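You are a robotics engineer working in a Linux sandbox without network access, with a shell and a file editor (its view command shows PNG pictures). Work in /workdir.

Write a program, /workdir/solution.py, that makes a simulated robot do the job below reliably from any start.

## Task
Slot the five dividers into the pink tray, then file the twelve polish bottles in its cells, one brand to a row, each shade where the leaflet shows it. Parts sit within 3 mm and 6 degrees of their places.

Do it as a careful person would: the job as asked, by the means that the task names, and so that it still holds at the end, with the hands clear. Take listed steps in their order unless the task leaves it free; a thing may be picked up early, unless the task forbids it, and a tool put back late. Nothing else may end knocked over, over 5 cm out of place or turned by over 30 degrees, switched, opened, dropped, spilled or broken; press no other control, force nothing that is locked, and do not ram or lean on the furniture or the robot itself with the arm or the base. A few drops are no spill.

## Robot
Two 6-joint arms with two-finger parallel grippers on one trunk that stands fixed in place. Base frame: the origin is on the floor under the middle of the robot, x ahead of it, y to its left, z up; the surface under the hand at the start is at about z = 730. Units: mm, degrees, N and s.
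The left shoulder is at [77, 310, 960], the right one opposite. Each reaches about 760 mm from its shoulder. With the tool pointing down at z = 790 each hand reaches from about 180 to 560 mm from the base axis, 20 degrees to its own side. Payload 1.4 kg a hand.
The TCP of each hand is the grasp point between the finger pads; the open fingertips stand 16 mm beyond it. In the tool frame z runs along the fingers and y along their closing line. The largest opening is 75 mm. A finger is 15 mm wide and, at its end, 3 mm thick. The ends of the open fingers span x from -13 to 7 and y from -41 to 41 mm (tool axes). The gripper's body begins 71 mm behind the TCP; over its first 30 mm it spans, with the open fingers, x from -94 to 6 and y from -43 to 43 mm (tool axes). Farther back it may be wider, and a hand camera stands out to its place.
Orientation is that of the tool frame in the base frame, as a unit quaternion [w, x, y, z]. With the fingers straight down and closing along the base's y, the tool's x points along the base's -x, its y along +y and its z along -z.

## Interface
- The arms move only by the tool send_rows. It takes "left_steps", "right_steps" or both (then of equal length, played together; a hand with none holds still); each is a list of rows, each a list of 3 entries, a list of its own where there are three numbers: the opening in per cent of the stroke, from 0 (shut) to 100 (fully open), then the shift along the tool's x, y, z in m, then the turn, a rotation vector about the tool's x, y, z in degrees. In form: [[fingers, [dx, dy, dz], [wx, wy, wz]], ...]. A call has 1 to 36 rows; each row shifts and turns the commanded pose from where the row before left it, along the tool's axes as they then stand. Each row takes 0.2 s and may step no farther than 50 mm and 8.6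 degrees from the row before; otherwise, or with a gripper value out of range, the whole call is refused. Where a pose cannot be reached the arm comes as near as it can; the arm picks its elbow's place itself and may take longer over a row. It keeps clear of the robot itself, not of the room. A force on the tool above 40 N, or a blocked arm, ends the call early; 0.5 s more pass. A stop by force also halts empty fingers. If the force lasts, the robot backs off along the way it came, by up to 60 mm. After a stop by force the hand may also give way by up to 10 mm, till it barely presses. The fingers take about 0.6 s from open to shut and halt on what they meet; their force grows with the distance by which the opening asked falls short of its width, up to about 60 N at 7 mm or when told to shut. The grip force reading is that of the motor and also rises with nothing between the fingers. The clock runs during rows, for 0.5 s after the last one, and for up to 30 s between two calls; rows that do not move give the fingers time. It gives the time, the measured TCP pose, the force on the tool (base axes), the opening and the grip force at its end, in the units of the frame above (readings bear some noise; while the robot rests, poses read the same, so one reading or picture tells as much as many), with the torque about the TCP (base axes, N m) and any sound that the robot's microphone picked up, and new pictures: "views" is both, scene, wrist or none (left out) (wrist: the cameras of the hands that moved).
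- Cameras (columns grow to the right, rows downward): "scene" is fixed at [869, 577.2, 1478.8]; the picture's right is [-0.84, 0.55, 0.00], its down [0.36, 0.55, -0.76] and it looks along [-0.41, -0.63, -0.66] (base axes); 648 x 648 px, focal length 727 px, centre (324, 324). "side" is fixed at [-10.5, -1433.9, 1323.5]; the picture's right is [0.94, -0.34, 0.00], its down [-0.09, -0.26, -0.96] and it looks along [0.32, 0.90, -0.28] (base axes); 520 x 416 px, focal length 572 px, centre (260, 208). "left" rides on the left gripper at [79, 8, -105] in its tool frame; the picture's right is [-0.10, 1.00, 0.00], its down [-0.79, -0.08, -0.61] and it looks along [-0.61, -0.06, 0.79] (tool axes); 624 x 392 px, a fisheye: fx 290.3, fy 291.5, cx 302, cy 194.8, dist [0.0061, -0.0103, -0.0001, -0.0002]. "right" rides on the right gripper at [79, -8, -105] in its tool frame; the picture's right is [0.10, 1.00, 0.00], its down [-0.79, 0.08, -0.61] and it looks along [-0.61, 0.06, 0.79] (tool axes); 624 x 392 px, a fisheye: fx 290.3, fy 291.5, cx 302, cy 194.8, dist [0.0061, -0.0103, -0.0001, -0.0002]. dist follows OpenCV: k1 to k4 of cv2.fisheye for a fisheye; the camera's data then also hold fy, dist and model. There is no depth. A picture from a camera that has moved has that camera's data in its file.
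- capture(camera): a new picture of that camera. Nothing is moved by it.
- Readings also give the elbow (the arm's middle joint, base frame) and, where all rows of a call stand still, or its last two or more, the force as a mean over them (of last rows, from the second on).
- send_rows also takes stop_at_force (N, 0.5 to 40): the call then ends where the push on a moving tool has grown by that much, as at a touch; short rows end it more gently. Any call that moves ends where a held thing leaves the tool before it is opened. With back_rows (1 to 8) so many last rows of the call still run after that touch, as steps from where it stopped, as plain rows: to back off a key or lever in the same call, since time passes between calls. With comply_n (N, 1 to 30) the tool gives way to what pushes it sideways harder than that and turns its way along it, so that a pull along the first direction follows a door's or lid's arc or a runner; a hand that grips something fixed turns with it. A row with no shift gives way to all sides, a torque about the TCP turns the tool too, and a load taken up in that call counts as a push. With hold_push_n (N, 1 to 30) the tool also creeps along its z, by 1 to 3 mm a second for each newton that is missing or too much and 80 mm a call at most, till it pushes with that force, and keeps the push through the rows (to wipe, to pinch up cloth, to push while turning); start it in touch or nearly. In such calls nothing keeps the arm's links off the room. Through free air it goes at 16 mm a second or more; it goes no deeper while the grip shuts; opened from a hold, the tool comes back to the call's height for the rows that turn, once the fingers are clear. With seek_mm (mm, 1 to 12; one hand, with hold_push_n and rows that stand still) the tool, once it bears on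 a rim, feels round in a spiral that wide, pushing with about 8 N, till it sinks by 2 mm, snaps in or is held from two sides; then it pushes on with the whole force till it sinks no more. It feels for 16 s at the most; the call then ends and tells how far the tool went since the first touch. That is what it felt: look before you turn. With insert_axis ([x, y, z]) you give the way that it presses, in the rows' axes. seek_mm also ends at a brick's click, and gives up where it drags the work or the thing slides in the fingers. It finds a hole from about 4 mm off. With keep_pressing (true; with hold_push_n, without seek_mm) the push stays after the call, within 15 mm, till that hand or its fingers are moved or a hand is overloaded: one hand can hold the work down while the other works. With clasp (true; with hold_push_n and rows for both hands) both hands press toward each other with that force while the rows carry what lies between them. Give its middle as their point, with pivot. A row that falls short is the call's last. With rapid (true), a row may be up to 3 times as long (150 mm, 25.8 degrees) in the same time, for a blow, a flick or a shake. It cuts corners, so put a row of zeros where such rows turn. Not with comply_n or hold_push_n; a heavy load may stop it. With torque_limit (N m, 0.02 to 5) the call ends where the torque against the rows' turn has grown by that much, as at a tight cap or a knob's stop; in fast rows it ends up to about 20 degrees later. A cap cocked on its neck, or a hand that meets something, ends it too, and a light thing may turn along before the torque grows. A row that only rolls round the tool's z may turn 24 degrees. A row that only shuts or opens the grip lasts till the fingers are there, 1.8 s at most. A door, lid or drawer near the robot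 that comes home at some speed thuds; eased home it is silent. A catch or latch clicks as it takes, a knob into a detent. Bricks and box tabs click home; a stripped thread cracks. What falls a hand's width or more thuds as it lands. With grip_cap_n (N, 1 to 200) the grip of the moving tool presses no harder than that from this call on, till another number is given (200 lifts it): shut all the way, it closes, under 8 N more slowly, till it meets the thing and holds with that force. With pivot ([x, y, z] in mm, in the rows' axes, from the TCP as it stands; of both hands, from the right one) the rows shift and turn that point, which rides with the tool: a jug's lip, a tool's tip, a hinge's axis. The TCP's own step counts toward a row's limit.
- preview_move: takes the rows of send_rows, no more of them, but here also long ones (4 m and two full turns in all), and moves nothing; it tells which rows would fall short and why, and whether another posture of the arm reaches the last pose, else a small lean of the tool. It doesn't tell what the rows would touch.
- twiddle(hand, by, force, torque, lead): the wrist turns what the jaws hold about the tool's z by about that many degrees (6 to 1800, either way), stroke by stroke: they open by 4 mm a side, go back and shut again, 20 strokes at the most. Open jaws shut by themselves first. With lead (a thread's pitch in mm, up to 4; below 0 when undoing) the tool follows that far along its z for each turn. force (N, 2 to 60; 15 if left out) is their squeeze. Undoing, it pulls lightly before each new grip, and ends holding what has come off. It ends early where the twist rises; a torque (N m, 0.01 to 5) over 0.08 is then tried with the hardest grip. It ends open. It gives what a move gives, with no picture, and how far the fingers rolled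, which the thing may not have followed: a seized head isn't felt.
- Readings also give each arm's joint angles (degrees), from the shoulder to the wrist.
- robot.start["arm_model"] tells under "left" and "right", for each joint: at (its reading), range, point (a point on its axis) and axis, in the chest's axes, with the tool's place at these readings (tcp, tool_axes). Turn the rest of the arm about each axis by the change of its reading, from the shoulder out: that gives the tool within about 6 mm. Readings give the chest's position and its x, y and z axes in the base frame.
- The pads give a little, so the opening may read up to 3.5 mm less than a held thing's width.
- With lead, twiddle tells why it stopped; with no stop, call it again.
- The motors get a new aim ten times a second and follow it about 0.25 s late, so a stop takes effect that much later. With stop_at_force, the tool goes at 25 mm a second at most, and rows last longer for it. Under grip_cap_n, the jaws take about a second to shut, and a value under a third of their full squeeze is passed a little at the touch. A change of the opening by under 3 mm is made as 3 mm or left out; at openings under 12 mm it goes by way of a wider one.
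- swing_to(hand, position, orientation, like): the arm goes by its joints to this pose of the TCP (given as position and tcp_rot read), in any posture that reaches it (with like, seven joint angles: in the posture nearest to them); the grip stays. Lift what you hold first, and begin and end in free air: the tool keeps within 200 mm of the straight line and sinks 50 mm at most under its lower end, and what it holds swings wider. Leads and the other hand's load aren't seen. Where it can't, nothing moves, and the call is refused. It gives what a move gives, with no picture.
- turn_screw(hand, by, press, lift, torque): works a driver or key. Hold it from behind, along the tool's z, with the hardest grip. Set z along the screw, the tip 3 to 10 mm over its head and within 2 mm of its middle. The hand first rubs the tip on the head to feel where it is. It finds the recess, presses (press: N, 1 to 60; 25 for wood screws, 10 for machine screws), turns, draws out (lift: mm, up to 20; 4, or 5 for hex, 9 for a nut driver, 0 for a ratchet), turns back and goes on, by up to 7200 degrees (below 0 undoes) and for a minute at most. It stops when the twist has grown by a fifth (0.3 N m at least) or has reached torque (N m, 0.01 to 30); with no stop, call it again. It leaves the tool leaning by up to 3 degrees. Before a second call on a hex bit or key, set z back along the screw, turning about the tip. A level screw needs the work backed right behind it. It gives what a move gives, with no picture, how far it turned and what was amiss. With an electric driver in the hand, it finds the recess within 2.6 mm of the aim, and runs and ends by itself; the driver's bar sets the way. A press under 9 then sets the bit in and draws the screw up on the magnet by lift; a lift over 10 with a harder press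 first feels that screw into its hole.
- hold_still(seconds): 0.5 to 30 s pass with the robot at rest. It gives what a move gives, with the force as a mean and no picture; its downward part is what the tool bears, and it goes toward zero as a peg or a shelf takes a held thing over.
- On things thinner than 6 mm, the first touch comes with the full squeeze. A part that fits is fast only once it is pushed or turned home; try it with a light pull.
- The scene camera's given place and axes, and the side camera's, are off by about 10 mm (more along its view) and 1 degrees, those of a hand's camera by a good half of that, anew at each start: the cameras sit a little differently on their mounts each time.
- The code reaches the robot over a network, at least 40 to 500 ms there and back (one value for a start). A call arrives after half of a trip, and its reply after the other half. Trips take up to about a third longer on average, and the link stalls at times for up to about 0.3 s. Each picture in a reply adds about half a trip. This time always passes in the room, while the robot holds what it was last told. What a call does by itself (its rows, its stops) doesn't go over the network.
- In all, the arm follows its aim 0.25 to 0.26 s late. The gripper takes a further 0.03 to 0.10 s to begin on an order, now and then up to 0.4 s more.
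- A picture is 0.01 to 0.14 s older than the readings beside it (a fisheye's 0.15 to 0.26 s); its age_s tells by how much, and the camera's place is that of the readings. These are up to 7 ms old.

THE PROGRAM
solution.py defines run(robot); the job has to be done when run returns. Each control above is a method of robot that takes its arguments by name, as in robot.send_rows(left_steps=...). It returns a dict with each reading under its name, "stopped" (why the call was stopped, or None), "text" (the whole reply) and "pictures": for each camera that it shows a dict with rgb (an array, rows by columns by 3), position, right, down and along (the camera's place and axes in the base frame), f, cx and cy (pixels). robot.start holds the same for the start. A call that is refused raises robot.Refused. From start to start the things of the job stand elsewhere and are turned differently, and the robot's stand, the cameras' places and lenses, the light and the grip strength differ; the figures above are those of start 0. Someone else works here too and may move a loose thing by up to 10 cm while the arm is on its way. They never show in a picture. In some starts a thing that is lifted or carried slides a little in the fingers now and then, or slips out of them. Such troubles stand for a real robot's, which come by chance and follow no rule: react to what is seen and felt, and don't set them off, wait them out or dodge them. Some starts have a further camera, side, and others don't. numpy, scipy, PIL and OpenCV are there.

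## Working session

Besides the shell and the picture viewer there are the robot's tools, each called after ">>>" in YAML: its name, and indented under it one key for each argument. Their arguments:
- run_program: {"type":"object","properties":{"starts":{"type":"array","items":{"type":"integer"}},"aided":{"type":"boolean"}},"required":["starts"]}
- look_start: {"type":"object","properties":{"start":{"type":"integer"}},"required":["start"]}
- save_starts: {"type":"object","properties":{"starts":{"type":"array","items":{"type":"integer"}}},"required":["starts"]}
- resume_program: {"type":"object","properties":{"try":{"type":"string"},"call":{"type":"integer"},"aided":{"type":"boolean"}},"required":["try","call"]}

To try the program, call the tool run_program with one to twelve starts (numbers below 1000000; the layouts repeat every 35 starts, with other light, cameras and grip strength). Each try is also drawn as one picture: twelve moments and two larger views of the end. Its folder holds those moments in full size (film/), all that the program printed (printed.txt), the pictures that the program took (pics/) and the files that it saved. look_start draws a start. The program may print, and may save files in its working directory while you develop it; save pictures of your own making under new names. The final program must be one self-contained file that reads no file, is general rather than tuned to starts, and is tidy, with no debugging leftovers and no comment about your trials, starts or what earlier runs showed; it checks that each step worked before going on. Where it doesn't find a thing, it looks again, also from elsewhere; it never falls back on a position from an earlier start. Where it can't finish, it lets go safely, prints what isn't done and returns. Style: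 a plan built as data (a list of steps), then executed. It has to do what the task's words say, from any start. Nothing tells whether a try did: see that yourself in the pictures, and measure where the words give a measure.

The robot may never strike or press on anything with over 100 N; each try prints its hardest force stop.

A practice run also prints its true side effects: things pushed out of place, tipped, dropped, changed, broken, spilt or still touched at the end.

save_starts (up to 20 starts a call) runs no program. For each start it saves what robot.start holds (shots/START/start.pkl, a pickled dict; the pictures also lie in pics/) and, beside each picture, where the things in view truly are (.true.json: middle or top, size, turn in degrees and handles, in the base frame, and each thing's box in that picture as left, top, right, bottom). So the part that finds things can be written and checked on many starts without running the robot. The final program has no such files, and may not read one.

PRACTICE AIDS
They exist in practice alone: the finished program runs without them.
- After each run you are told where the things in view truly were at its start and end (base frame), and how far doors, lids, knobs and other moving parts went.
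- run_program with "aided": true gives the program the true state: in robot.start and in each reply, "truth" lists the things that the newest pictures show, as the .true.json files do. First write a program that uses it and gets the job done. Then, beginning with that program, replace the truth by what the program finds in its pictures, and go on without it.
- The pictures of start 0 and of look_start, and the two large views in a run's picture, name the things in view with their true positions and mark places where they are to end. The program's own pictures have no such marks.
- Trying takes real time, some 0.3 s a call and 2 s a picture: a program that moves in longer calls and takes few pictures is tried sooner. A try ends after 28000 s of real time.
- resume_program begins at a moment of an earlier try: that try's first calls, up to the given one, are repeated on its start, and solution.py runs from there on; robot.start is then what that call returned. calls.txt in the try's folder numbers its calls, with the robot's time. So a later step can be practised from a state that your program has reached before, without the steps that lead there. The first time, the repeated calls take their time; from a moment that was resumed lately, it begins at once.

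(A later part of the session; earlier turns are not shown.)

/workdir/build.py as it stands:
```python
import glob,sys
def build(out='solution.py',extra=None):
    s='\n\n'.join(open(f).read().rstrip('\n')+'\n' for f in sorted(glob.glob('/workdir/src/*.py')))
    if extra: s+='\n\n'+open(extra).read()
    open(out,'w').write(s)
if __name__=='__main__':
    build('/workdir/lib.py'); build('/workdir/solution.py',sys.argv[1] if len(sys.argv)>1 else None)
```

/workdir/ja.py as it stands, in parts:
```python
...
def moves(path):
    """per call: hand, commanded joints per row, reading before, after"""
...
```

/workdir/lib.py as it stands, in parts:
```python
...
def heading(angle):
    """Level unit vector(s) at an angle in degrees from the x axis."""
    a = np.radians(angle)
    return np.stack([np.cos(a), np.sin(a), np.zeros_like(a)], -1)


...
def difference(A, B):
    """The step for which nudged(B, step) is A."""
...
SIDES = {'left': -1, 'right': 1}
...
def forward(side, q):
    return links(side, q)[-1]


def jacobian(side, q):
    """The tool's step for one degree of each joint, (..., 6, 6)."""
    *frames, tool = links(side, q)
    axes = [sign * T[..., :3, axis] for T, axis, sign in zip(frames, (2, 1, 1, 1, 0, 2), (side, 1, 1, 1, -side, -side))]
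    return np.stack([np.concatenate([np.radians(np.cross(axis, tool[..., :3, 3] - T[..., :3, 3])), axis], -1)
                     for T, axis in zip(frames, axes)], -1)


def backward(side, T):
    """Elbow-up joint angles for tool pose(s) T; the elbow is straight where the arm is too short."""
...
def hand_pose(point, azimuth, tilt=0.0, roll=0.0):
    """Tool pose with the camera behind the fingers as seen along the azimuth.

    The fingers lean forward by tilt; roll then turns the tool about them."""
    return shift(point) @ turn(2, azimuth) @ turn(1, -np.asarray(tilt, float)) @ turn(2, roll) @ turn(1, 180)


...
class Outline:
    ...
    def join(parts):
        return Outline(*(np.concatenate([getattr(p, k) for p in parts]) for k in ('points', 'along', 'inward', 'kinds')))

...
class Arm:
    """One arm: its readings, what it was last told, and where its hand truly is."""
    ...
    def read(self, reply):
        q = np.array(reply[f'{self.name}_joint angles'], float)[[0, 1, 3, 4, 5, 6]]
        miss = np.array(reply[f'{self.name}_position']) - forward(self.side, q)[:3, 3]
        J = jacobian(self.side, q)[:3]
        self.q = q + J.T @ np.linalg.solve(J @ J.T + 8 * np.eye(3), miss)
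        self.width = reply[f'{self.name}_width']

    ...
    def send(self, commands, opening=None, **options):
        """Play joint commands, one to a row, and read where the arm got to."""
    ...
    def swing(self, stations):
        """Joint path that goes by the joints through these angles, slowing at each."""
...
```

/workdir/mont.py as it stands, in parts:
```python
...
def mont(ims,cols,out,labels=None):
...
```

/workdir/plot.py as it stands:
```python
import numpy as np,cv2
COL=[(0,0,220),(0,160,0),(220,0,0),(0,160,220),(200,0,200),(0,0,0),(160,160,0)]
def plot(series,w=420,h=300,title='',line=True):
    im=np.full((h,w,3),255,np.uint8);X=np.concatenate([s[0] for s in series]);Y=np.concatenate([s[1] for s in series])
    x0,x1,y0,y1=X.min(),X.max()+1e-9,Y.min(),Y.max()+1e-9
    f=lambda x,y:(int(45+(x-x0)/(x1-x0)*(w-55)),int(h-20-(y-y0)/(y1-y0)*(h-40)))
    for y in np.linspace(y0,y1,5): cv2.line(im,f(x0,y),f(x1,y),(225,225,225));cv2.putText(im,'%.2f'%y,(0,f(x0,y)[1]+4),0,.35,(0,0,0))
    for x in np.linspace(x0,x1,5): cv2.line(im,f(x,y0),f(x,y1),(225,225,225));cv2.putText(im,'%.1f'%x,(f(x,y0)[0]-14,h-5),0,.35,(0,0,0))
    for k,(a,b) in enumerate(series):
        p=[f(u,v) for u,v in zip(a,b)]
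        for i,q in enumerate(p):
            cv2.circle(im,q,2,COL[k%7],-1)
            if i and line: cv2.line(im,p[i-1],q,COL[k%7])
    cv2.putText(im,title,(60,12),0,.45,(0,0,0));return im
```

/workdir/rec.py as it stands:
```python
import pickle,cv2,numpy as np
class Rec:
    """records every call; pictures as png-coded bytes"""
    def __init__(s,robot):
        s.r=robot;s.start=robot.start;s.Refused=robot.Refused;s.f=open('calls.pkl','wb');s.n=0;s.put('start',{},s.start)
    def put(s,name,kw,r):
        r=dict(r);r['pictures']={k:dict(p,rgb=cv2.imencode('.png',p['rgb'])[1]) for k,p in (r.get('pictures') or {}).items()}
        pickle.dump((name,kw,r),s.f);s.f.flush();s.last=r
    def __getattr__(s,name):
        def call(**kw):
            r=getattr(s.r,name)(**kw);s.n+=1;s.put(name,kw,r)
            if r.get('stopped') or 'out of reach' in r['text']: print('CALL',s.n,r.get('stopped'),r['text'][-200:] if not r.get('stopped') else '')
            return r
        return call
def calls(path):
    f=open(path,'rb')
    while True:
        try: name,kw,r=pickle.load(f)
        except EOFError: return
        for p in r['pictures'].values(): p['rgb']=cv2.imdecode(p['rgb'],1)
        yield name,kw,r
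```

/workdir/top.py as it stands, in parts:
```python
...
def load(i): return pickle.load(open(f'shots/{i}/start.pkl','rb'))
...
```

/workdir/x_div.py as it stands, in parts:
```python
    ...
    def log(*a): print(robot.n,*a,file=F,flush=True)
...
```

```bash
cd /workdir && ls runs/005_start2 runs/006_start15 runs/007_start15 runs/003_start4 | head -50; ls *.py; head -c 2500 runs/007_start15/printed.txt; cat runs/007_start15/solution.py 2>/dev/null | head -70
```

```text
runs/003_start4:
pics

runs/005_start2:
calls.txt
film
film.png
log.pkl
pics
printed.txt
solution.py

runs/006_start15:
calls.txt
film
film.png
h.pkl
log.pkl
pics
printed.txt
solution.py

runs/007_start15:
calls.txt
film
film.png
pics
printed.txt
solution.py
ba.py
build.py
dbg.py
ik.py
ja.py
kin.py
ld.py
lib.py
mont.py
plot.py
rec.py
solution.py
t1.py
t10.py
t11.py
t12.py
t13.py
t14.py
t15.py
t16.py
t17.py
t18.py
t19.py
t2.py
t20.py
t21.py
t3.py
t4.py
t5.py
t6.py
t7.py
t8.py
t9.py
t_col.py
top.py
tr.py
x_collect.py
x_div.py
xlib.py
fast mean [ 0.21  0.29 -0.59  0.23  0.19  0.1 ] sd same [0.09 0.15 0.15 0.12 0.06 0.15] sd [0.07 0.4  0.64 0.25 0.14 0.17] pos [0.37 1.76 0.3 ] [0.51 0.65 0.54] [1.41 0.95 1.47]
slow mean [ 0.16  0.29 -0.22  0.18  0.07  0.03] sd same [0.04 0.37 0.49 0.22 0.12 0.12] sd [0.08 0.34 0.49 0.31 0.09 0.13] pos [-0.78  0.93 -1.36] [0.58 0.52 0.9 ] [0.65 0.56 0.68]
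fastrelax mean [ 0.14 -0.01  0.03 -0.05  0.22  0.14] sd same [0.08 0.15 0.23 0.19 0.07 0.08] sd [0.13 0.24 0.26 0.18 0.13 0.14] pos [-0.25  0.67 -0.04] [0.69 0.33 2.03] [0.75 0.72 2.04]
dither mean [ 0.1  -0.19  0.93 -0.36  0.12 -0.08] sd same [0.11 0.32 0.56 0.38 0.12 0.06] sd [0.11 0.33 0.41 0.28 0.11 0.11] pos [-2.29 -0.88 -2.75] [0.94 0.63 1.22] [0.79 0.77 1.76]
dither2 mean [ 0.11 -0.16  1.   -0.42  0.02 -0.16] sd same [0.06 0.31 0.56 0.33 0.11 0.14] sd [0.07 0.31 0.64 0.39 0.11 0.15] pos [-2.53 -0.64 -3.26] [0.9  0.29 1.53] [1.01 0.69 2.51]
pulse 1.0 [0.03 0.16 0.59 0.32 0.11 0.05] [0.03 0.18 0.64 0.27 0.11 0.1 ]
pulse 1.3 [0.05 0.3  0.4  0.18 0.16 0.13] [0.06 0.18 0.78 0.25 0.14 0.1 ]
pulse 1.6 [0.06 0.51 0.62 0.23 0.19 0.18] [0.08 0.1  0.63 0.2  0.09 0.16]
pulse 2.0 [0.11 0.84 0.77 0.34 0.31 0.33] [0.16 0.16 0.56 0.11 0.14 0.11]
pulse 2.5 [0.14 0.92 0.37 0.2  0.42 0.27] [0.2  0.29 0.99 0.32 0.16 0.1 ]
107.09382057189941
import sys,time; sys.path.insert(0,'/workdir')
from xlib import *
def run(robot):
    x=X(robot);go=x.go;t0=time.time();h='right'
    go('left',[300,400,960],tool(0,0),views='none')
    r=go(h,[480,-50,880],tool(20,15),views='none')
    q0=ikn(h,*x.cmd[h],q6(r,h));rng=np.random.default_rng(0)
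    B=np.array([.4,1.4,1.2,.8,.65,.5]);S=np.array([1,1,-1,1,1,1.])
    def play(qs,name):
        r=x.send(h,[fk(h,q) for q in qs]);qm=ikn(h,np.array(r[h+'_position']),q2R(r[h+'_tcp_rot']),q0);return qm,np.array(r[h+'_position'])
    S_={
     'fast':lambda q:[q-2*B*S,q-2*B*S,q+B*S,q+B*S],
     'slow':lambda q:[q-2*B*S,q-2*B*S]+[q+B*S*a for a in(-1,0,.5,.8,1,1)],
     'fastrelax':lambda q:[q-2*B*S,q-2*B*S,q+B*S,q+B*S,q+B*S,q],
     'dither':lambda q:[q+B*S*a*(-1)**k for k,a in enumerate(np.linspace(3,.6,14))]+[q,q],
     'dither2':lambda q:[q+B*S*a*(-1)**k for k,a in enumerate(np.linspace(2,.7,10)) for _ in(0,1)]+[q,q],
    }
    for n,f in S_.items():
        E=[];P=[]
        for k in range(10):
            q=q0+rng.uniform(-.3,.3,6)*(k>=4)
            qm,p=play(f(q),n);E.append(qm-q);P.append(p-fk(h,q)[0])
        E=np.array(E);P=np.array(P)
        print(n,'mean',E.mean(0),'sd same',E[:4].std(0),'sd',E.std(0),'pos',P.mean(0),P[:4].std(0),P.std(0))
    for amp in(1.0,1.3,1.6,2.0,2.5):
        qm,p=play(S_['dither'](q0),'');out=[]
        for k in range(6):
            sg=S*(1 if k<3 else -1);c=qm-0
            q1,p=play([c,c+sg*B*amp,c,c],'');out.append((q1-qm)*sg);qm=q1
        print('pulse',amp,np.mean(out,0),np.std(out,0))
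    print(time.time()-t0)
```

```bash
cd /workdir && cat > x_fric.py <<'E'
import sys,pickle;sys.path.insert(0,'/workdir')
def run(robot):
    a=Arm(robot,'right');L=[]
    k=int(abs(robot.start['left_position'][0]*10))%2
    for P in ([hand_pose([480,-60,850],90,5),hand_pose([330,-150,850],20,5)] if k else [hand_pose([540,-60,850],20,25),hand_pose([400,-60,850],0,5)]):
        q0=backward(1,P);a.send(a.swing([q0])+[q0]*3)
        for j,amp in enumerate([1.0,3,3,2,1.8,1.5]):
            seq=np.r_[np.linspace(0,1,9)[1:],np.linspace(1,-1,21)[1:],np.linspace(-1,.7,18)[1:]]*amp;out=[]
            for s in seq:
                c=q0.copy();c[j]+=s;a.send([c]);out.append(np.r_[s,a.q-q0])
            a.read(robot.hold_still(seconds=3));out.append(np.r_[s,a.q-q0])
            a.send([q0]);L.append((q0,j,np.array(out)))
    pickle.dump(L,open('log.pkl','wb'))
E
python3 build.py x_fric.py
```

```text
(no output)
```

>>> run_program:
  starts: [4,24,2]
  aided: true

```text
start 4: the program ran to its end; ended at 584 s after 566 calls; force stops 0; side effects: none; picture: runs/010_start4/film.png
truly, at the start (base frame, mm): long divider middle [270.0, 20.0, 749.0], turned -90.0 degrees; long divider middle [307.0, 20.0, 749.0], turned -90.0 degrees; short divider middle [257.0, -150.0, 749.0], turned -90.0 degrees; short divider middle [290.0, -150.0, 749.0], turned -90.0 degrees; short divider middle [323.0, -150.0, 749.0], turned -90.0 degrees; polish bottle middle [440.0, -230.0, 776.0], turned -90.0 degrees; polish bottle middle [516.0, 86.0, 776.0], turned 31.0 degrees; polish bottle middle [441.0, -318.0, 776.0], turned -104.0 degrees; polish bottle middle [510.0, 153.0, 776.0], turned -39.0 degrees; polish bottle middle [370.0, 100.0, 778.0], turned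 -104.0 degrees; polish bottle middle [302.0, -351.0, 778.0], turned -53.0 degrees; polish bottle middle [533.0, 216.0, 778.0], turned 22.0 degrees; polish bottle middle [491.0, -411.0, 742.0], turned -180.0 degrees; polish bottle middle [615.0, -322.0, 743.0], turned -155.0 degrees; polish bottle middle [391.0, 157.0, 772.0], turned 72.0 degrees; polish bottle middle [536.0, -239.0, 772.0], turned -38.0 degrees
truly, at the end (base frame, mm): long divider middle [270.0, 20.0, 749.0], turned -90.0 degrees; long divider middle [307.0, 20.0, 749.0], turned -90.0 degrees; short divider middle [257.0, -150.0, 749.0], turned -90.0 degrees; short divider middle [290.0, -150.0, 749.0], turned -90.0 degrees; short divider middle [323.0, -150.0, 749.0], turned -90.0 degrees; polish bottle middle [440.0, -230.0, 776.0], turned -90.0 degrees; polish bottle middle [516.0, 86.0, 776.0], turned 31.0 degrees; polish bottle middle [441.0, -318.0, 776.0], turned -104.0 degrees; polish bottle middle [510.0, 153.0, 776.0], turned -39.0 degrees; polish bottle middle [370.0, 100.0, 778.0], turned -104.0 degrees; polish bottle middle [302.0, -351.0, 778.0], turned -53.0 degrees; polish bottle middle [533.0, 216.0, 778.0], turned 22.0 degrees; polish bottle middle [491.0, -411.0, 742.0], turned -180.0 degrees; polish bottle middle [615.0, -322.0, 743.0], turned -155.0 degrees; polish bottle middle [391.0, 157.0, 772.0], turned 72.0 degrees; polish bottle middle [536.0, -239.0, 772.0], turned -38.0 degrees

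start 24: the program ran to its end; ended at 649 s after 566 calls; force stops 0; side effects: none; picture: runs/010_start24/film.png
truly, at the start (base frame, mm): long divider middle [320.0, 120.0, 749.0], turned -90.0 degrees; long divider middle [357.0, 120.0, 749.0], turned -90.0 degrees; short divider middle [307.0, -50.0, 749.0], turned -90.0 degrees; short divider middle [340.0, -50.0, 749.0], turned -90.0 degrees; short divider middle [373.0, -50.0, 749.0], turned -90.0 degrees; polish bottle middle [498.0, -226.0, 776.0], turned 119.0 degrees; polish bottle middle [584.0, 176.0, 776.0], turned -50.0 degrees; polish bottle middle [644.0, -138.0, 770.0], turned -58.0 degrees; polish bottle middle [497.0, 314.0, 776.0], turned 113.0 degrees; polish bottle middle [456.0, 173.0, 778.0], turned 28.0 degrees; polish bottle middle [425.0, -250.0, 778.0], turned -48.0 degrees; polish bottle middle [594.0, 252.0, 778.0], turned -146.0 degrees; polish bottle middle [610.0, -314.0, 772.0], turned 69.0 degrees; polish bottle middle [577.0, -226.0, 772.0], turned -166.0 degrees; polish bottle middle [377.0, 264.0, 772.0], turned 48.0 degrees; polish bottle middle [589.0, -129.0, 772.0], turned 100.0 degrees
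truly, at the end (base frame, mm): long divider middle [320.0, 120.0, 749.0], turned -90.0 degrees; long divider middle [357.0, 120.0, 749.0], turned -90.0 degrees; short divider middle [307.0, -50.0, 749.0], turned -90.0 degrees; short divider middle [340.0, -50.0, 749.0], turned -90.0 degrees; short divider middle [373.0, -50.0, 749.0], turned -90.0 degrees; polish bottle middle [498.0, -226.0, 776.0], turned 119.0 degrees; polish bottle middle [584.0, 176.0, 776.0], turned -50.0 degrees; polish bottle middle [644.0, -138.0, 770.0], turned -58.0 degrees; polish bottle middle [497.0, 314.0, 776.0], turned 113.0 degrees; polish bottle middle [456.0, 173.0, 778.0], turned 28.0 degrees; polish bottle middle [425.0, -250.0, 778.0], turned -48.0 degrees; polish bottle middle [594.0, 252.0, 778.0], turned -146.0 degrees; polish bottle middle [610.0, -314.0, 772.0], turned 69.0 degrees; polish bottle middle [577.0, -226.0, 772.0], turned -166.0 degrees; polish bottle middle [377.0, 264.0, 772.0], turned 48.0 degrees; polish bottle middle [589.0, -129.0, 772.0], turned 100.0 degrees

start 2: the program ran to its end; ended at 484 s after 566 calls; force stops 0; side effects: none; picture: runs/010_start2/film.png
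truly, at the start (base frame, mm): long divider middle [220.0, 220.0, 749.0], turned -90.0 degrees; long divider middle [257.0, 220.0, 749.0], turned -90.0 degrees; short divider middle [207.0, 50.0, 749.0], turned -90.0 degrees; short divider middle [240.0, 50.0, 749.0], turned -90.0 degrees; short divider middle [273.0, 50.0, 749.0], turned -90.0 degrees; polish bottle middle [445.0, -12.0, 776.0], turned 51.0 degrees; polish bottle middle [577.0, 307.0, 746.0], turned -110.0 degrees; polish bottle middle [425.0, -92.0, 776.0], turned -11.0 degrees; polish bottle middle [491.0, 364.0, 776.0], turned 137.0 degrees; polish bottle middle [299.0, 217.0, 778.0], turned -130.0 degrees; polish bottle middle [248.0, -184.0, 772.0], turned 98.0 degrees; polish bottle middle [301.0, 354.0, 778.0], turned -80.0 degrees; polish bottle middle [261.0, -71.0, 778.0], turned 6.0 degrees; polish bottle middle [576.0, -105.0, 743.0], turned -124.0 degrees; polish bottle middle [299.0, 414.0, 772.0], turned -140.0 degrees; polish bottle middle [564.0, -63.0, 743.0], turned -108.0 degrees
truly, at the end (base frame, mm): long divider middle [220.0, 220.0, 749.0], turned -90.0 degrees; long divider middle [257.0, 220.0, 749.0], turned -90.0 degrees; short divider middle [207.0, 50.0, 749.0], turned -90.0 degrees; short divider middle [240.0, 50.0, 749.0], turned -90.0 degrees; short divider middle [273.0, 50.0, 749.0], turned -90.0 degrees; polish bottle middle [445.0, -12.0, 776.0], turned 51.0 degrees; polish bottle middle [577.0, 307.0, 746.0], turned -110.0 degrees; polish bottle middle [425.0, -92.0, 776.0], turned -11.0 degrees; polish bottle middle [491.0, 364.0, 776.0], turned 137.0 degrees; polish bottle middle [299.0, 217.0, 778.0], turned -130.0 degrees; polish bottle middle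 [248.0, -184.0, 772.0], turned 98.0 degrees; polish bottle middle [301.0, 354.0, 778.0], turned -80.0 degrees; polish bottle middle [261.0, -71.0, 778.0], turned 6.0 degrees; polish bottle middle [576.0, -105.0, 743.0], turned -124.0 degrees; polish bottle middle [299.0, 414.0, 772.0], turned -140.0 degrees; polish bottle middle [564.0, -63.0, 743.0], turned -108.0 degrees
```

```bash
cd /workdir && cat > t22.py <<'E'
import pickle,numpy as np
from plot import *;from mont import mont
ims=[]
LL=[pickle.load(open(f'runs/010_start{s}/log.pkl','rb')) for s in(4,24,2)]
for j in range(6):
  for p in(0,1):
    ims.append(plot([(L[6*p+j][2][:,0],L[6*p+j][2][:,1+j]) for L in LL],w=400,h=300,title=f'J{j+1} '+' '.join(str(L[6*p][0][1:3].round()) for L in LL)))
mont(ims,4,'v/a.png')
E
python3 t22.py
```

```text
(no output)
```

View /workdir/v/a.png

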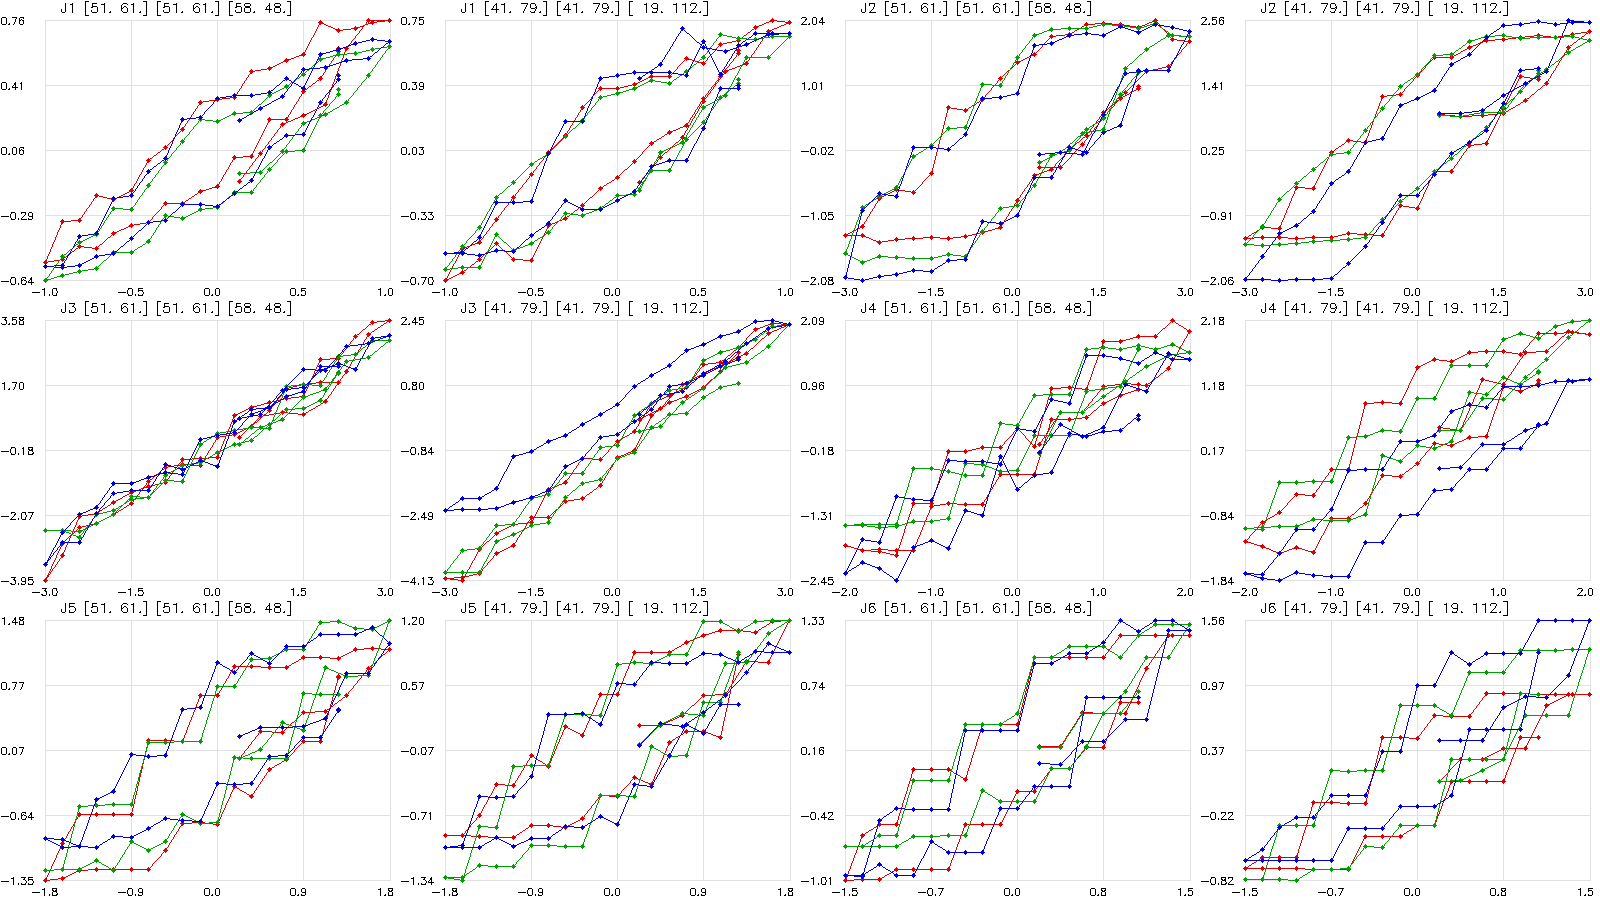

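```bash
cd /workdir && cat > t23.py <<'E'
import pickle,numpy as np
from plot import *;from mont import mont
ims=[]
L=pickle.load(open(f'runs/010_start4/log.pkl','rb'))
for j in range(6):
    o=L[j][2]
    ims.append(plot([(np.arange(len(o)),o[:,1+k]) for k in range(6)]+[(np.arange(len(o)),o[:,0])],w=520,h=380,title=f'J{j+1} (red,green,blue,orange,magenta,black=J1..6; teal=cmd)'))
mont(ims,3,'v/a.png')
E
python3 t23.py
```

```text
(no output)
```

View /workdir/v/a.png

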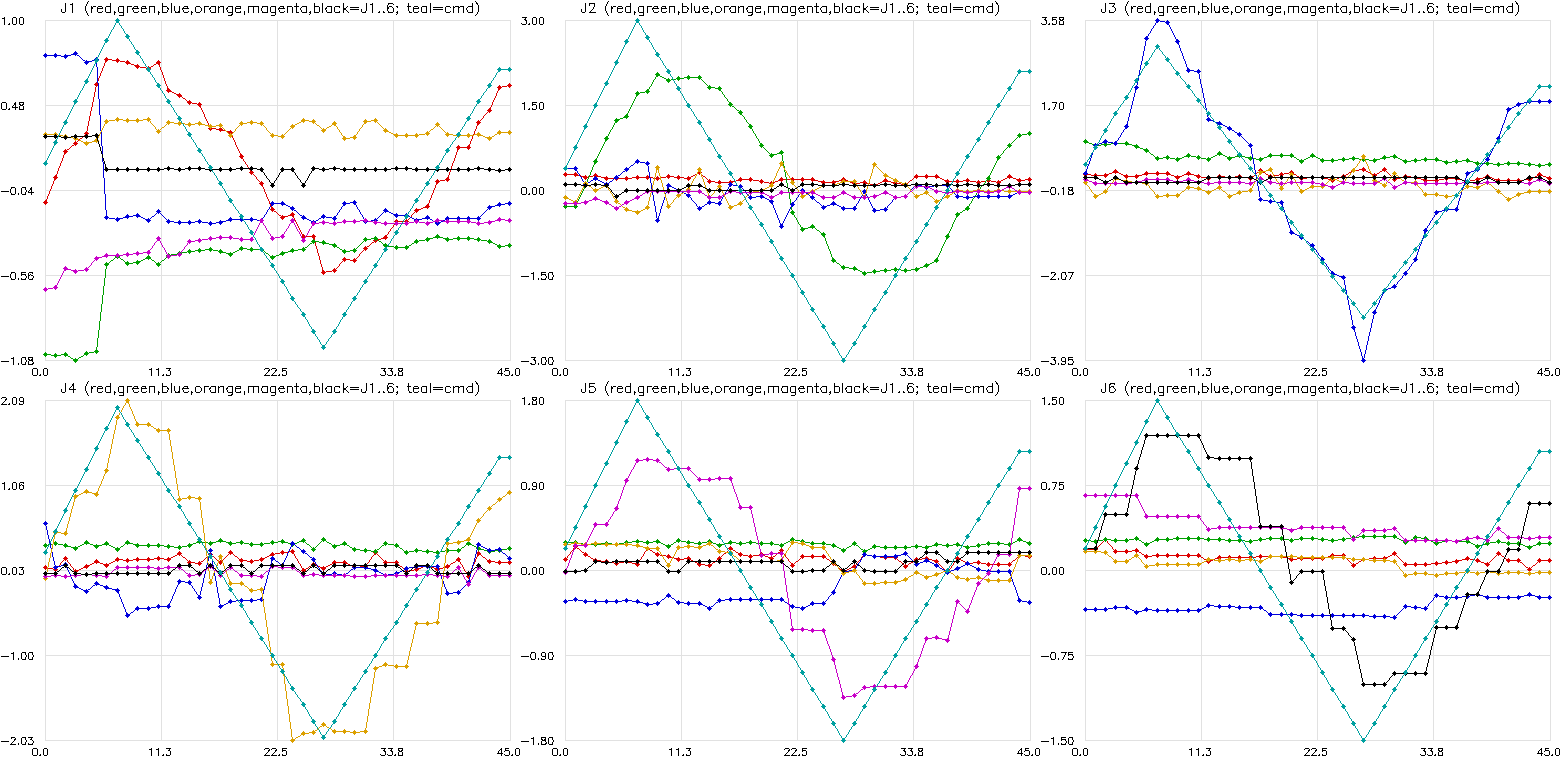

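```bash
cd /workdir && cat > t24.py <<'E'
from ja import *
from plot import *;from mont import mont
D=[]
for s in(4,24,0):
    R=[]
    for m in moves(f'runs/009_start{s}/calls.pkl'):
        h=m['h'];J=jacobian(SIDES[h],m['q1']);J=np.vstack([J[:3]/1000*57.3,J[3:]])
        tau=J.T@np.r_[m['r'][h+'_wrist_force'],m['r'][h+'_wrist_torque']]
        R.append(np.r_[m['Q'][-1]-m['q1'],tau])
    D.append(np.array(R))
mont([plot([(d[:,j],d[:,6+j]) for d in D],w=500,h=360,title=f'J{j+1} torque vs lag',line=False) for j in range(6)],3,'v/a.png')
E
python3 t24.py
```

```text
(no output)
```

View /workdir/v/a.png

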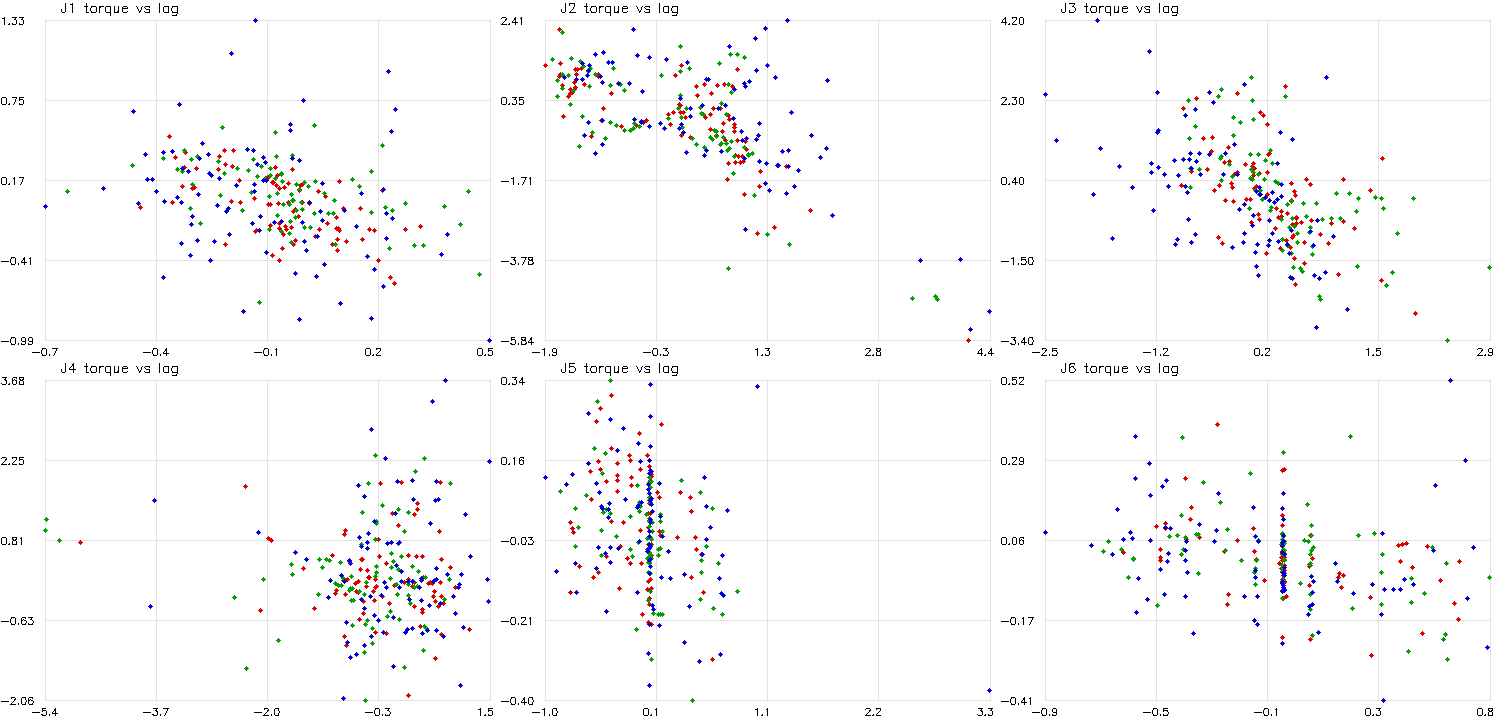

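```bash
cd /workdir && cat > t25.py <<'E'
import pickle
from lib import *
np.set_printoptions(precision=2,suppress=True,linewidth=200)
LL=[pickle.load(open(f'runs/010_start{s}/log.pkl','rb')) for s in(4,24)]
for k in range(36):
    out=[]
    for L in LL:
        q0,j,o=L[2];r=o[k];c=q0.copy();c[j]+=r[0];d=difference(forward(1,q0+r[1:]),forward(1,c));u=heading(q0[0])
        out+=[r[[0,2,3,4]],np.array([d[:3]@u,d[2],d[3:]@np.cross(Z,u)]),'|']
    print(*out)
E
python3 t25.py
```

```text
[ 0.38  0.88  0.19 -0.01] [-0.8  -6.88  0.68] | [ 0.38  1.11 -0.03 -0.04] [-0.12 -7.83  0.67] |
[ 0.75  0.81  0.79 -0.32] [-0.53 -7.13  0.53] | [ 0.75  1.06  0.47 -0.02] [-0.71 -7.97  0.75] |
[ 1.12  0.82  0.89 -0.23] [ 0.38 -5.91  0.37] | [ 1.12  1.01  0.71 -0.  ] [-0.05 -6.83  0.59] |
[1.5  0.86 0.86 0.07] [ 1.13 -4.28  0.28] | [1.5  0.86 1.35 0.36] [-2.57 -7.17  1.07] |
[ 1.88  0.84  1.22 -0.01] [ 1.49 -4.03  0.18] | [1.88 0.78 1.57 0.08] [-0.46 -5.38  0.55] |
[ 2.25  0.78  2.08 -0.01] [-0.8  -6.02  0.6 ] | [ 2.25  0.8   2.39 -0.12] [-1.94 -7.69  0.82] |
[ 2.62  0.69  3.16 -0.04] [-4.11 -8.75  1.19] | [ 2.62  0.77  2.49 -0.1 ] [-0.59 -5.98  0.53] |
[ 3.    0.5   3.58 -0.33] [-2.73 -7.09  0.76] | [3.   0.76 2.99 0.1 ] [-2.08 -6.66  0.85] |
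[ 2.7   0.53  3.52 -0.3 ] [-4.11 -8.63  1.05] | [2.7  0.74 2.99 0.02] [-3.21 -8.03  1.05] |
[ 2.4   0.5   3.09 -0.31] [-3.32 -7.72  0.88] | [ 2.4   0.69  2.57 -0.33] [-1.02 -6.72  0.53] |
[ 2.1   0.57  2.46 -0.14] [-2.49 -6.8   0.8 ] | [ 2.1   0.69  2.52 -0.17] [-2.91 -8.12  0.93] |
[ 1.8   0.55  2.43 -0.15] [-3.73 -8.    1.03] | [1.8  0.72 1.69 0.17] [-1.69 -5.94  0.78] |
[ 1.5   0.5   1.37 -0.23] [ 0.57 -3.54  0.13] | [ 1.5   0.64  1.7  -0.23] [-1.39 -6.5   0.61] |
[ 1.2   0.63  1.3  -0.13] [-1.26 -6.    0.6 ] | [ 1.2   0.61  1.65 -0.16] [-2.85 -7.7   0.9 ] |
[ 0.9   0.51  1.18 -0.34] [-1.   -5.71  0.45] | [0.9  0.56 0.45 0.36] [-0.42 -2.96  0.47] |
[ 0.6   0.57  1.05 -0.24] [-2.34 -7.26  0.77] | [0.6  0.58 0.47 0.37] [-2.04 -4.86  0.81] |
[ 0.3   0.51  0.81 -0.2 ] [-2.64 -7.06  0.81] | [0.3  0.55 0.39 0.01] [-1.57 -5.42  0.65] |
[ 0.    0.48 -0.4   0.2 ] [ 0.15 -2.41  0.29] | [0.   0.46 0.3  0.01] [-2.39 -5.73  0.76] |
[-0.3   0.57 -0.43  0.28] [-1.61 -4.74  0.71] | [-0.3   0.55 -0.02  0.1 ] [-2.81 -6.57  0.92] |
[-0.6   0.59 -0.45 -0.15] [-1.18 -5.94  0.58] | [-0.6   0.47 -1.1   0.2 ] [ 0.67 -1.78  0.17] |
[-0.9   0.58 -1.14  0.16] [-0.64 -4.2   0.51] | [-0.9   0.51 -1.08  0.21] [-0.96 -3.89  0.54] |
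[-1.2   0.46 -1.24 -0.23] [ 0.29 -3.68  0.19] | [-1.2   0.45 -1.56  0.35] [-0.54 -2.48  0.43] |
[-1.5   0.58 -1.41 -0.11] [-1.02 -5.63  0.56] | [-1.5   0.43 -1.63  0.1 ] [-0.55 -3.28  0.39] |
[-1.8   0.48 -1.72 -0.11] [-0.77 -4.69  0.44] | [-1.8   0.47 -1.94  0.26] [-1.27 -3.89  0.6 ] |
[-2.1   0.47 -2.02  0.08] [-1.5  -4.87  0.63] | [-2.1   0.44 -2.06  0.16] [-1.58 -4.39  0.63] |
[-2.4   0.49 -2.12 -0.02] [-2.07 -6.04  0.75] | [-2.4   0.37 -2.71  0.3 ] [-0.46 -2.06  0.36] |
[-2.7   0.51 -3.24  0.25] [ 0.57 -1.99  0.22] | [-2.7   0.37 -2.51 -0.31] [-0.24 -4.14  0.25] |
[-3.    0.48 -3.95  0.55] [1.27 0.19 0.08] | [-3.    0.4  -2.51 -0.22] [-2.03 -6.21  0.67] |
[-2.7   0.46 -2.9   0.02] [ 0.05 -3.17  0.28] | [-2.7   0.41 -2.52 -0.23] [-0.6  -4.5   0.36] |
[-2.4   0.53 -2.42 -0.09] [-0.43 -4.69  0.42] | [-2.4   0.41 -2.54  0.05] [-0.23 -3.01  0.31] |
[-2.1   0.57 -2.33  0.18] [-0.69 -4.17  0.52] | [-2.1   0.45 -2.33 -0.11] [ 0.71 -2.79  0.11] |
[-1.8   0.46 -2.04 -0.03] [ 0.45 -2.81  0.18] | [-1.8   0.46 -2.06 -0.16] [ 1.06 -2.59  0.04] |
[-1.5   0.47 -1.73 -0.02] [ 0.33 -3.03  0.22] | [-1.5   0.4  -1.53 -0.23] [ 0.39 -3.2   0.13] |
[-1.2   0.49 -1.09 -0.29] [-0.22 -4.76  0.31] | [-1.2   0.45 -1.55 -0.13] [ 1.4  -1.99 -0.04] |
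[-0.9   0.49 -0.68 -0.28] [-0.77 -5.32  0.42] | [-0.9   0.45 -0.93 -0.01] [-0.63 -3.94  0.4 ] |
[-0.6   0.42 -0.61 -0.33] [ 0.6  -3.42  0.08] | [-0.6   0.4  -0.62 -0.23] [ 0.33 -3.24  0.14] |
```

```bash
cd /workdir && cat > x_fric.py <<'E'
import sys,pickle;sys.path.insert(0,'/workdir')
def run(robot):
    a=Arm(robot,'right');L=[]
    q0=backward(1,hand_pose([430,-160,960],20,15));a.send(a.swing([q0])+[q0]*3)
    for j,step in [(2,.4),(0,.3),(3,.4),(1,.4),(4,.4)]:
        n=36 if j in(2,3) else 24
        seq=np.r_[np.arange(-n//2,n//2+1),np.arange(n//2-1,-n//2-1,-1)]*step;out=[]
        c=q0.copy();c[j]+=seq[0]-3;a.send(a.swing([c]))
        for k,s in enumerate(seq):
            c=q0.copy();c[j]+=s;a.send([c]);r=np.r_[s,a.q-q0]
            if j==2: a.send([c]*2)
            out.append(np.r_[r,a.q-q0])
        a.send(a.swing([q0]));L.append((q0,j,np.array(out)))
    pickle.dump(L,open('log.pkl','wb'))
E
python3 build.py x_fric.py
```

```text
(no output)
```

>>> run_program:
  starts: [4,24]
  aided: true

```text
start 4: the program ran to its end; ended at 389 s after 377 calls; force stops 0; side effects: none; picture: runs/011_start4/film.png
truly, at the start (base frame, mm): long divider middle [270.0, 20.0, 749.0], turned -90.0 degrees; long divider middle [307.0, 20.0, 749.0], turned -90.0 degrees; short divider middle [257.0, -150.0, 749.0], turned -90.0 degrees; short divider middle [290.0, -150.0, 749.0], turned -90.0 degrees; short divider middle [323.0, -150.0, 749.0], turned -90.0 degrees; polish bottle middle [440.0, -230.0, 776.0], turned -90.0 degrees; polish bottle middle [516.0, 86.0, 776.0], turned 31.0 degrees; polish bottle middle [441.0, -318.0, 776.0], turned -104.0 degrees; polish bottle middle [510.0, 153.0, 776.0], turned -39.0 degrees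; polish bottle middle [370.0, 100.0, 778.0], turned -104.0 degrees; polish bottle middle [302.0, -351.0, 778.0], turned -53.0 degrees; polish bottle middle [533.0, 216.0, 778.0], turned 22.0 degrees; polish bottle middle [491.0, -411.0, 742.0], turned -180.0 degrees; polish bottle middle [615.0, -322.0, 743.0], turned -155.0 degrees; polish bottle middle [391.0, 157.0, 772.0], turned 72.0 degrees; polish bottle middle [536.0, -239.0, 772.0], turned -38.0 degrees
truly, at the end (base frame, mm): long divider middle [270.0, 20.0, 749.0], turned -90.0 degrees; long divider middle [307.0, 20.0, 749.0], turned -90.0 degrees; short divider middle [257.0, -150.0, 749.0], turned -90.0 degrees; short divider middle [290.0, -150.0, 749.0], turned -90.0 degrees; short divider middle [323.0, -150.0, 749.0], turned -90.0 degrees; polish bottle middle [440.0, -230.0, 776.0], turned -90.0 degrees; polish bottle middle [516.0, 86.0, 776.0], turned 31.0 degrees; polish bottle middle [441.0, -318.0, 776.0], turned -104.0 degrees; polish bottle middle [510.0, 153.0, 776.0], turned -39.0 degrees; polish bottle middle [370.0, 100.0, 778.0], turned -104.0 degrees; polish bottle middle [302.0, -351.0, 778.0], turned -53.0 degrees; polish bottle middle [533.0, 216.0, 778.0], turned 22.0 degrees; polish bottle middle [491.0, -411.0, 742.0], turned -180.0 degrees; polish bottle middle [615.0, -322.0, 743.0], turned -155.0 degrees; polish bottle middle [391.0, 157.0, 772.0], turned 72.0 degrees; polish bottle middle [536.0, -239.0, 772.0], turned -38.0 degrees

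start 24: the program ran to its end; ended at 433 s after 377 calls; force stops 0; side effects: none; picture: runs/011_start24/film.png
truly, at the start (base frame, mm): long divider middle [320.0, 120.0, 749.0], turned -90.0 degrees; long divider middle [357.0, 120.0, 749.0], turned -90.0 degrees; short divider middle [307.0, -50.0, 749.0], turned -90.0 degrees; short divider middle [340.0, -50.0, 749.0], turned -90.0 degrees; short divider middle [373.0, -50.0, 749.0], turned -90.0 degrees; polish bottle middle [498.0, -226.0, 776.0], turned 119.0 degrees; polish bottle middle [584.0, 176.0, 776.0], turned -50.0 degrees; polish bottle middle [644.0, -138.0, 770.0], turned -58.0 degrees; polish bottle middle [497.0, 314.0, 776.0], turned 113.0 degrees; polish bottle middle [456.0, 173.0, 778.0], turned 28.0 degrees; polish bottle middle [425.0, -250.0, 778.0], turned -48.0 degrees; polish bottle middle [594.0, 252.0, 778.0], turned -146.0 degrees; polish bottle middle [610.0, -314.0, 772.0], turned 69.0 degrees; polish bottle middle [577.0, -226.0, 772.0], turned -166.0 degrees; polish bottle middle [377.0, 264.0, 772.0], turned 48.0 degrees; polish bottle middle [589.0, -129.0, 772.0], turned 100.0 degrees
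truly, at the end (base frame, mm): long divider middle [320.0, 120.0, 749.0], turned -90.0 degrees; long divider middle [357.0, 120.0, 749.0], turned -90.0 degrees; short divider middle [307.0, -50.0, 749.0], turned -90.0 degrees; short divider middle [340.0, -50.0, 749.0], turned -90.0 degrees; short divider middle [373.0, -50.0, 749.0], turned -90.0 degrees; polish bottle middle [498.0, -226.0, 776.0], turned 119.0 degrees; polish bottle middle [584.0, 176.0, 776.0], turned -50.0 degrees; polish bottle middle [644.0, -138.0, 770.0], turned -58.0 degrees; polish bottle middle [497.0, 314.0, 776.0], turned 113.0 degrees; polish bottle middle [456.0, 173.0, 778.0], turned 28.0 degrees; polish bottle middle [425.0, -250.0, 778.0], turned -48.0 degrees; polish bottle middle [594.0, 252.0, 778.0], turned -146.0 degrees; polish bottle middle [610.0, -314.0, 772.0], turned 69.0 degrees; polish bottle middle [577.0, -226.0, 772.0], turned -166.0 degrees; polish bottle middle [377.0, 264.0, 772.0], turned 48.0 degrees; polish bottle middle [589.0, -129.0, 772.0], turned 100.0 degrees
```

```bash
cd /workdir && cat > t22.py <<'E'
import pickle,numpy as np
from plot import *;from mont import mont
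ims=[]
LL=[pickle.load(open(f'runs/011_start{s}/log.pkl','rb')) for s in(4,24)]
for k in range(5):
    j=LL[0][k][1];S=[]
    for L in LL:
        o=L[k][2];n=len(o)//2+1
        S+=[(o[:n,0],(o[:,0]-o[:,1+j])[:n]),(o[n:,0],(o[:,0]-o[:,1+j])[n:])]
    ims.append(plot(S,w=520,h=330,title=f'J{j+1} lag vs cmd; up red/blue, down green/orange'))
o=LL[0][0][2];ims.append(plot([(np.arange(len(o)),o[:,7+k]-o[:,1+k]) for k in(1,2,3)],w=520,h=330,title='change while resting J2 J3 J4'))
mont(ims,3,'v/a.png')
E
python3 t22.py
```

```text
(no output)
```

View /workdir/v/a.png

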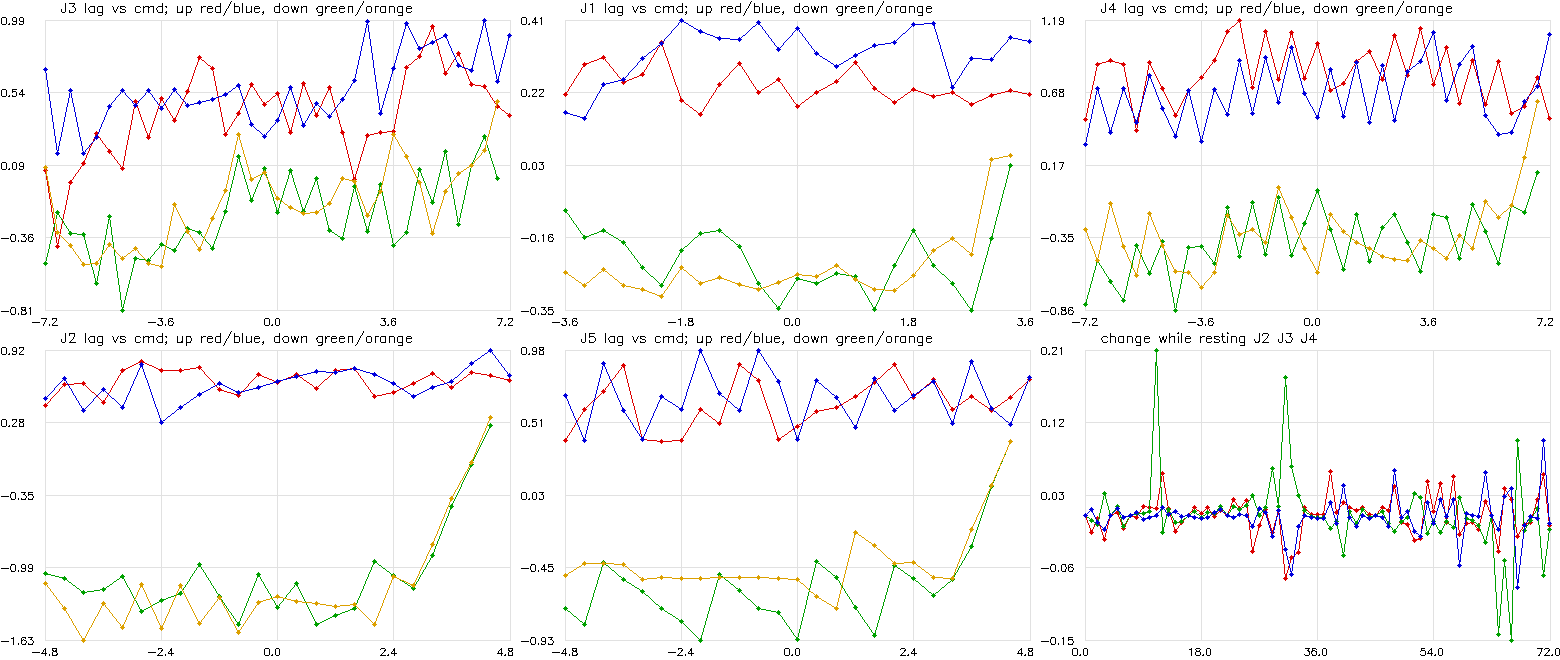

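```bash
cd /workdir && cat > x_fric.py <<'E'
import sys,pickle;sys.path.insert(0,'/workdir')
np.set_printoptions(precision=2,suppress=True,linewidth=200)
def run(robot):
    a=Arm(robot,'right');L=[]
    q0=backward(1,hand_pose([480,-60,880],20,15));a.send(a.swing([q0])+[q0]*3)
    for j,step in [(1,.06),(2,.1),(3,.1),(4,.1),(5,.1)]:
        a.send([a.q]);q0=a.q.copy();out=[]
        for s in np.r_[np.arange(0,16),np.arange(14,-10,-1)]*step:
            c=q0.copy();c[j]+=s;r=a.send([c]);r=robot.hold_still(seconds=1.5);a.read(r)
            J=jacobian(1,a.q);J=np.vstack([J[:3]/1000*57.3,J[3:]])
            out.append(np.r_[s,a.q-q0,J.T@np.r_[r.get('right_mean force',r['right_wrist_force']),r['right_wrist_torque']]])
        L.append((q0,j,np.array(out)))
    pickle.dump(L,open('log.pkl','wb'));print(r['text'][:700])
E
python3 build.py x_fric.py
```

```text
(no output)
```

>>> run_program:
  starts: [4]
  aided: true

```text
start 4: the program ran to its end; ended at 650 s after 406 calls; force stops 0; side effects: none; picture: runs/012_start4/film.png
truly, at the start (base frame, mm): long divider middle [270.0, 20.0, 749.0], turned -90.0 degrees; long divider middle [307.0, 20.0, 749.0], turned -90.0 degrees; short divider middle [257.0, -150.0, 749.0], turned -90.0 degrees; short divider middle [290.0, -150.0, 749.0], turned -90.0 degrees; short divider middle [323.0, -150.0, 749.0], turned -90.0 degrees; polish bottle middle [440.0, -230.0, 776.0], turned -90.0 degrees; polish bottle middle [516.0, 86.0, 776.0], turned 31.0 degrees; polish bottle middle [441.0, -318.0, 776.0], turned -104.0 degrees; polish bottle middle [510.0, 153.0, 776.0], turned -39.0 degrees; polish bottle middle [370.0, 100.0, 778.0], turned -104.0 degrees; polish bottle middle [302.0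, -351.0, 778.0], turned -53.0 degrees; polish bottle middle [533.0, 216.0, 778.0], turned 22.0 degrees; polish bottle middle [491.0, -411.0, 742.0], turned -180.0 degrees; polish bottle middle [615.0, -322.0, 743.0], turned -155.0 degrees; polish bottle middle [391.0, 157.0, 772.0], turned 72.0 degrees; polish bottle middle [536.0, -239.0, 772.0], turned -38.0 degrees
truly, at the end (base frame, mm): long divider middle [270.0, 20.0, 749.0], turned -90.0 degrees; long divider middle [307.0, 20.0, 749.0], turned -90.0 degrees; short divider middle [257.0, -150.0, 749.0], turned -90.0 degrees; short divider middle [290.0, -150.0, 749.0], turned -90.0 degrees; short divider middle [323.0, -150.0, 749.0], turned -90.0 degrees; polish bottle middle [440.0, -230.0, 776.0], turned -90.0 degrees; polish bottle middle [516.0, 86.0, 776.0], turned 31.0 degrees; polish bottle middle [441.0, -318.0, 776.0], turned -104.0 degrees; polish bottle middle [510.0, 153.0, 776.0], turned -39.0 degrees; polish bottle middle [370.0, 100.0, 778.0], turned -104.0 degrees; polish bottle middle [302.0, -351.0, 778.0], turned -53.0 degrees; polish bottle middle [533.0, 216.0, 778.0], turned 22.0 degrees; polish bottle middle [491.0, -411.0, 742.0], turned -180.0 degrees; polish bottle middle [615.0, -322.0, 743.0], turned -155.0 degrees; polish bottle middle [391.0, 157.0, 772.0], turned 72.0 degrees; polish bottle middle [536.0, -239.0, 772.0], turned -38.0 degrees
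time_s: 649.4
left_position: [270.2, 38.9, 956.0]
left_tcp_rot: [0.001, 0.003, 1.0, -0.009]
left_wrist_force: [-0.2, 0.1, -0.4]
left_mean force: [-0.31, -0.08, -0.01]
left_wrist_torque: [0.01, -0.03, 0.01]
left_width: 75.0
left_finger_force: 0.0
left_joint angles: [45.5, 19.8, 0.0, 86.8, 72.7, 89.4, 45.2]
left_elbow: [137.0, 221.9, 1208.1]
right_position: [487.6, -55.9, 890.3]
right_tcp_rot: [0.142, -0.173, 0.974, 0.035]
right_wrist_force: [0.2, 0.5, 0.0]
right_mean force: [0.21, 0.3, 0.2]
right_wrist_torque: [-0.01, 0.01, -0.04]
right_width: 75.0
right_finger_force: 0.0
right_joint angles: [29.5, 46.8, 0.0, 58.8, 57.7, 91.6, 9.1]
right_elbow: [244.9, -196.1, 1141.0]
chest position: [0.2, 0.
```

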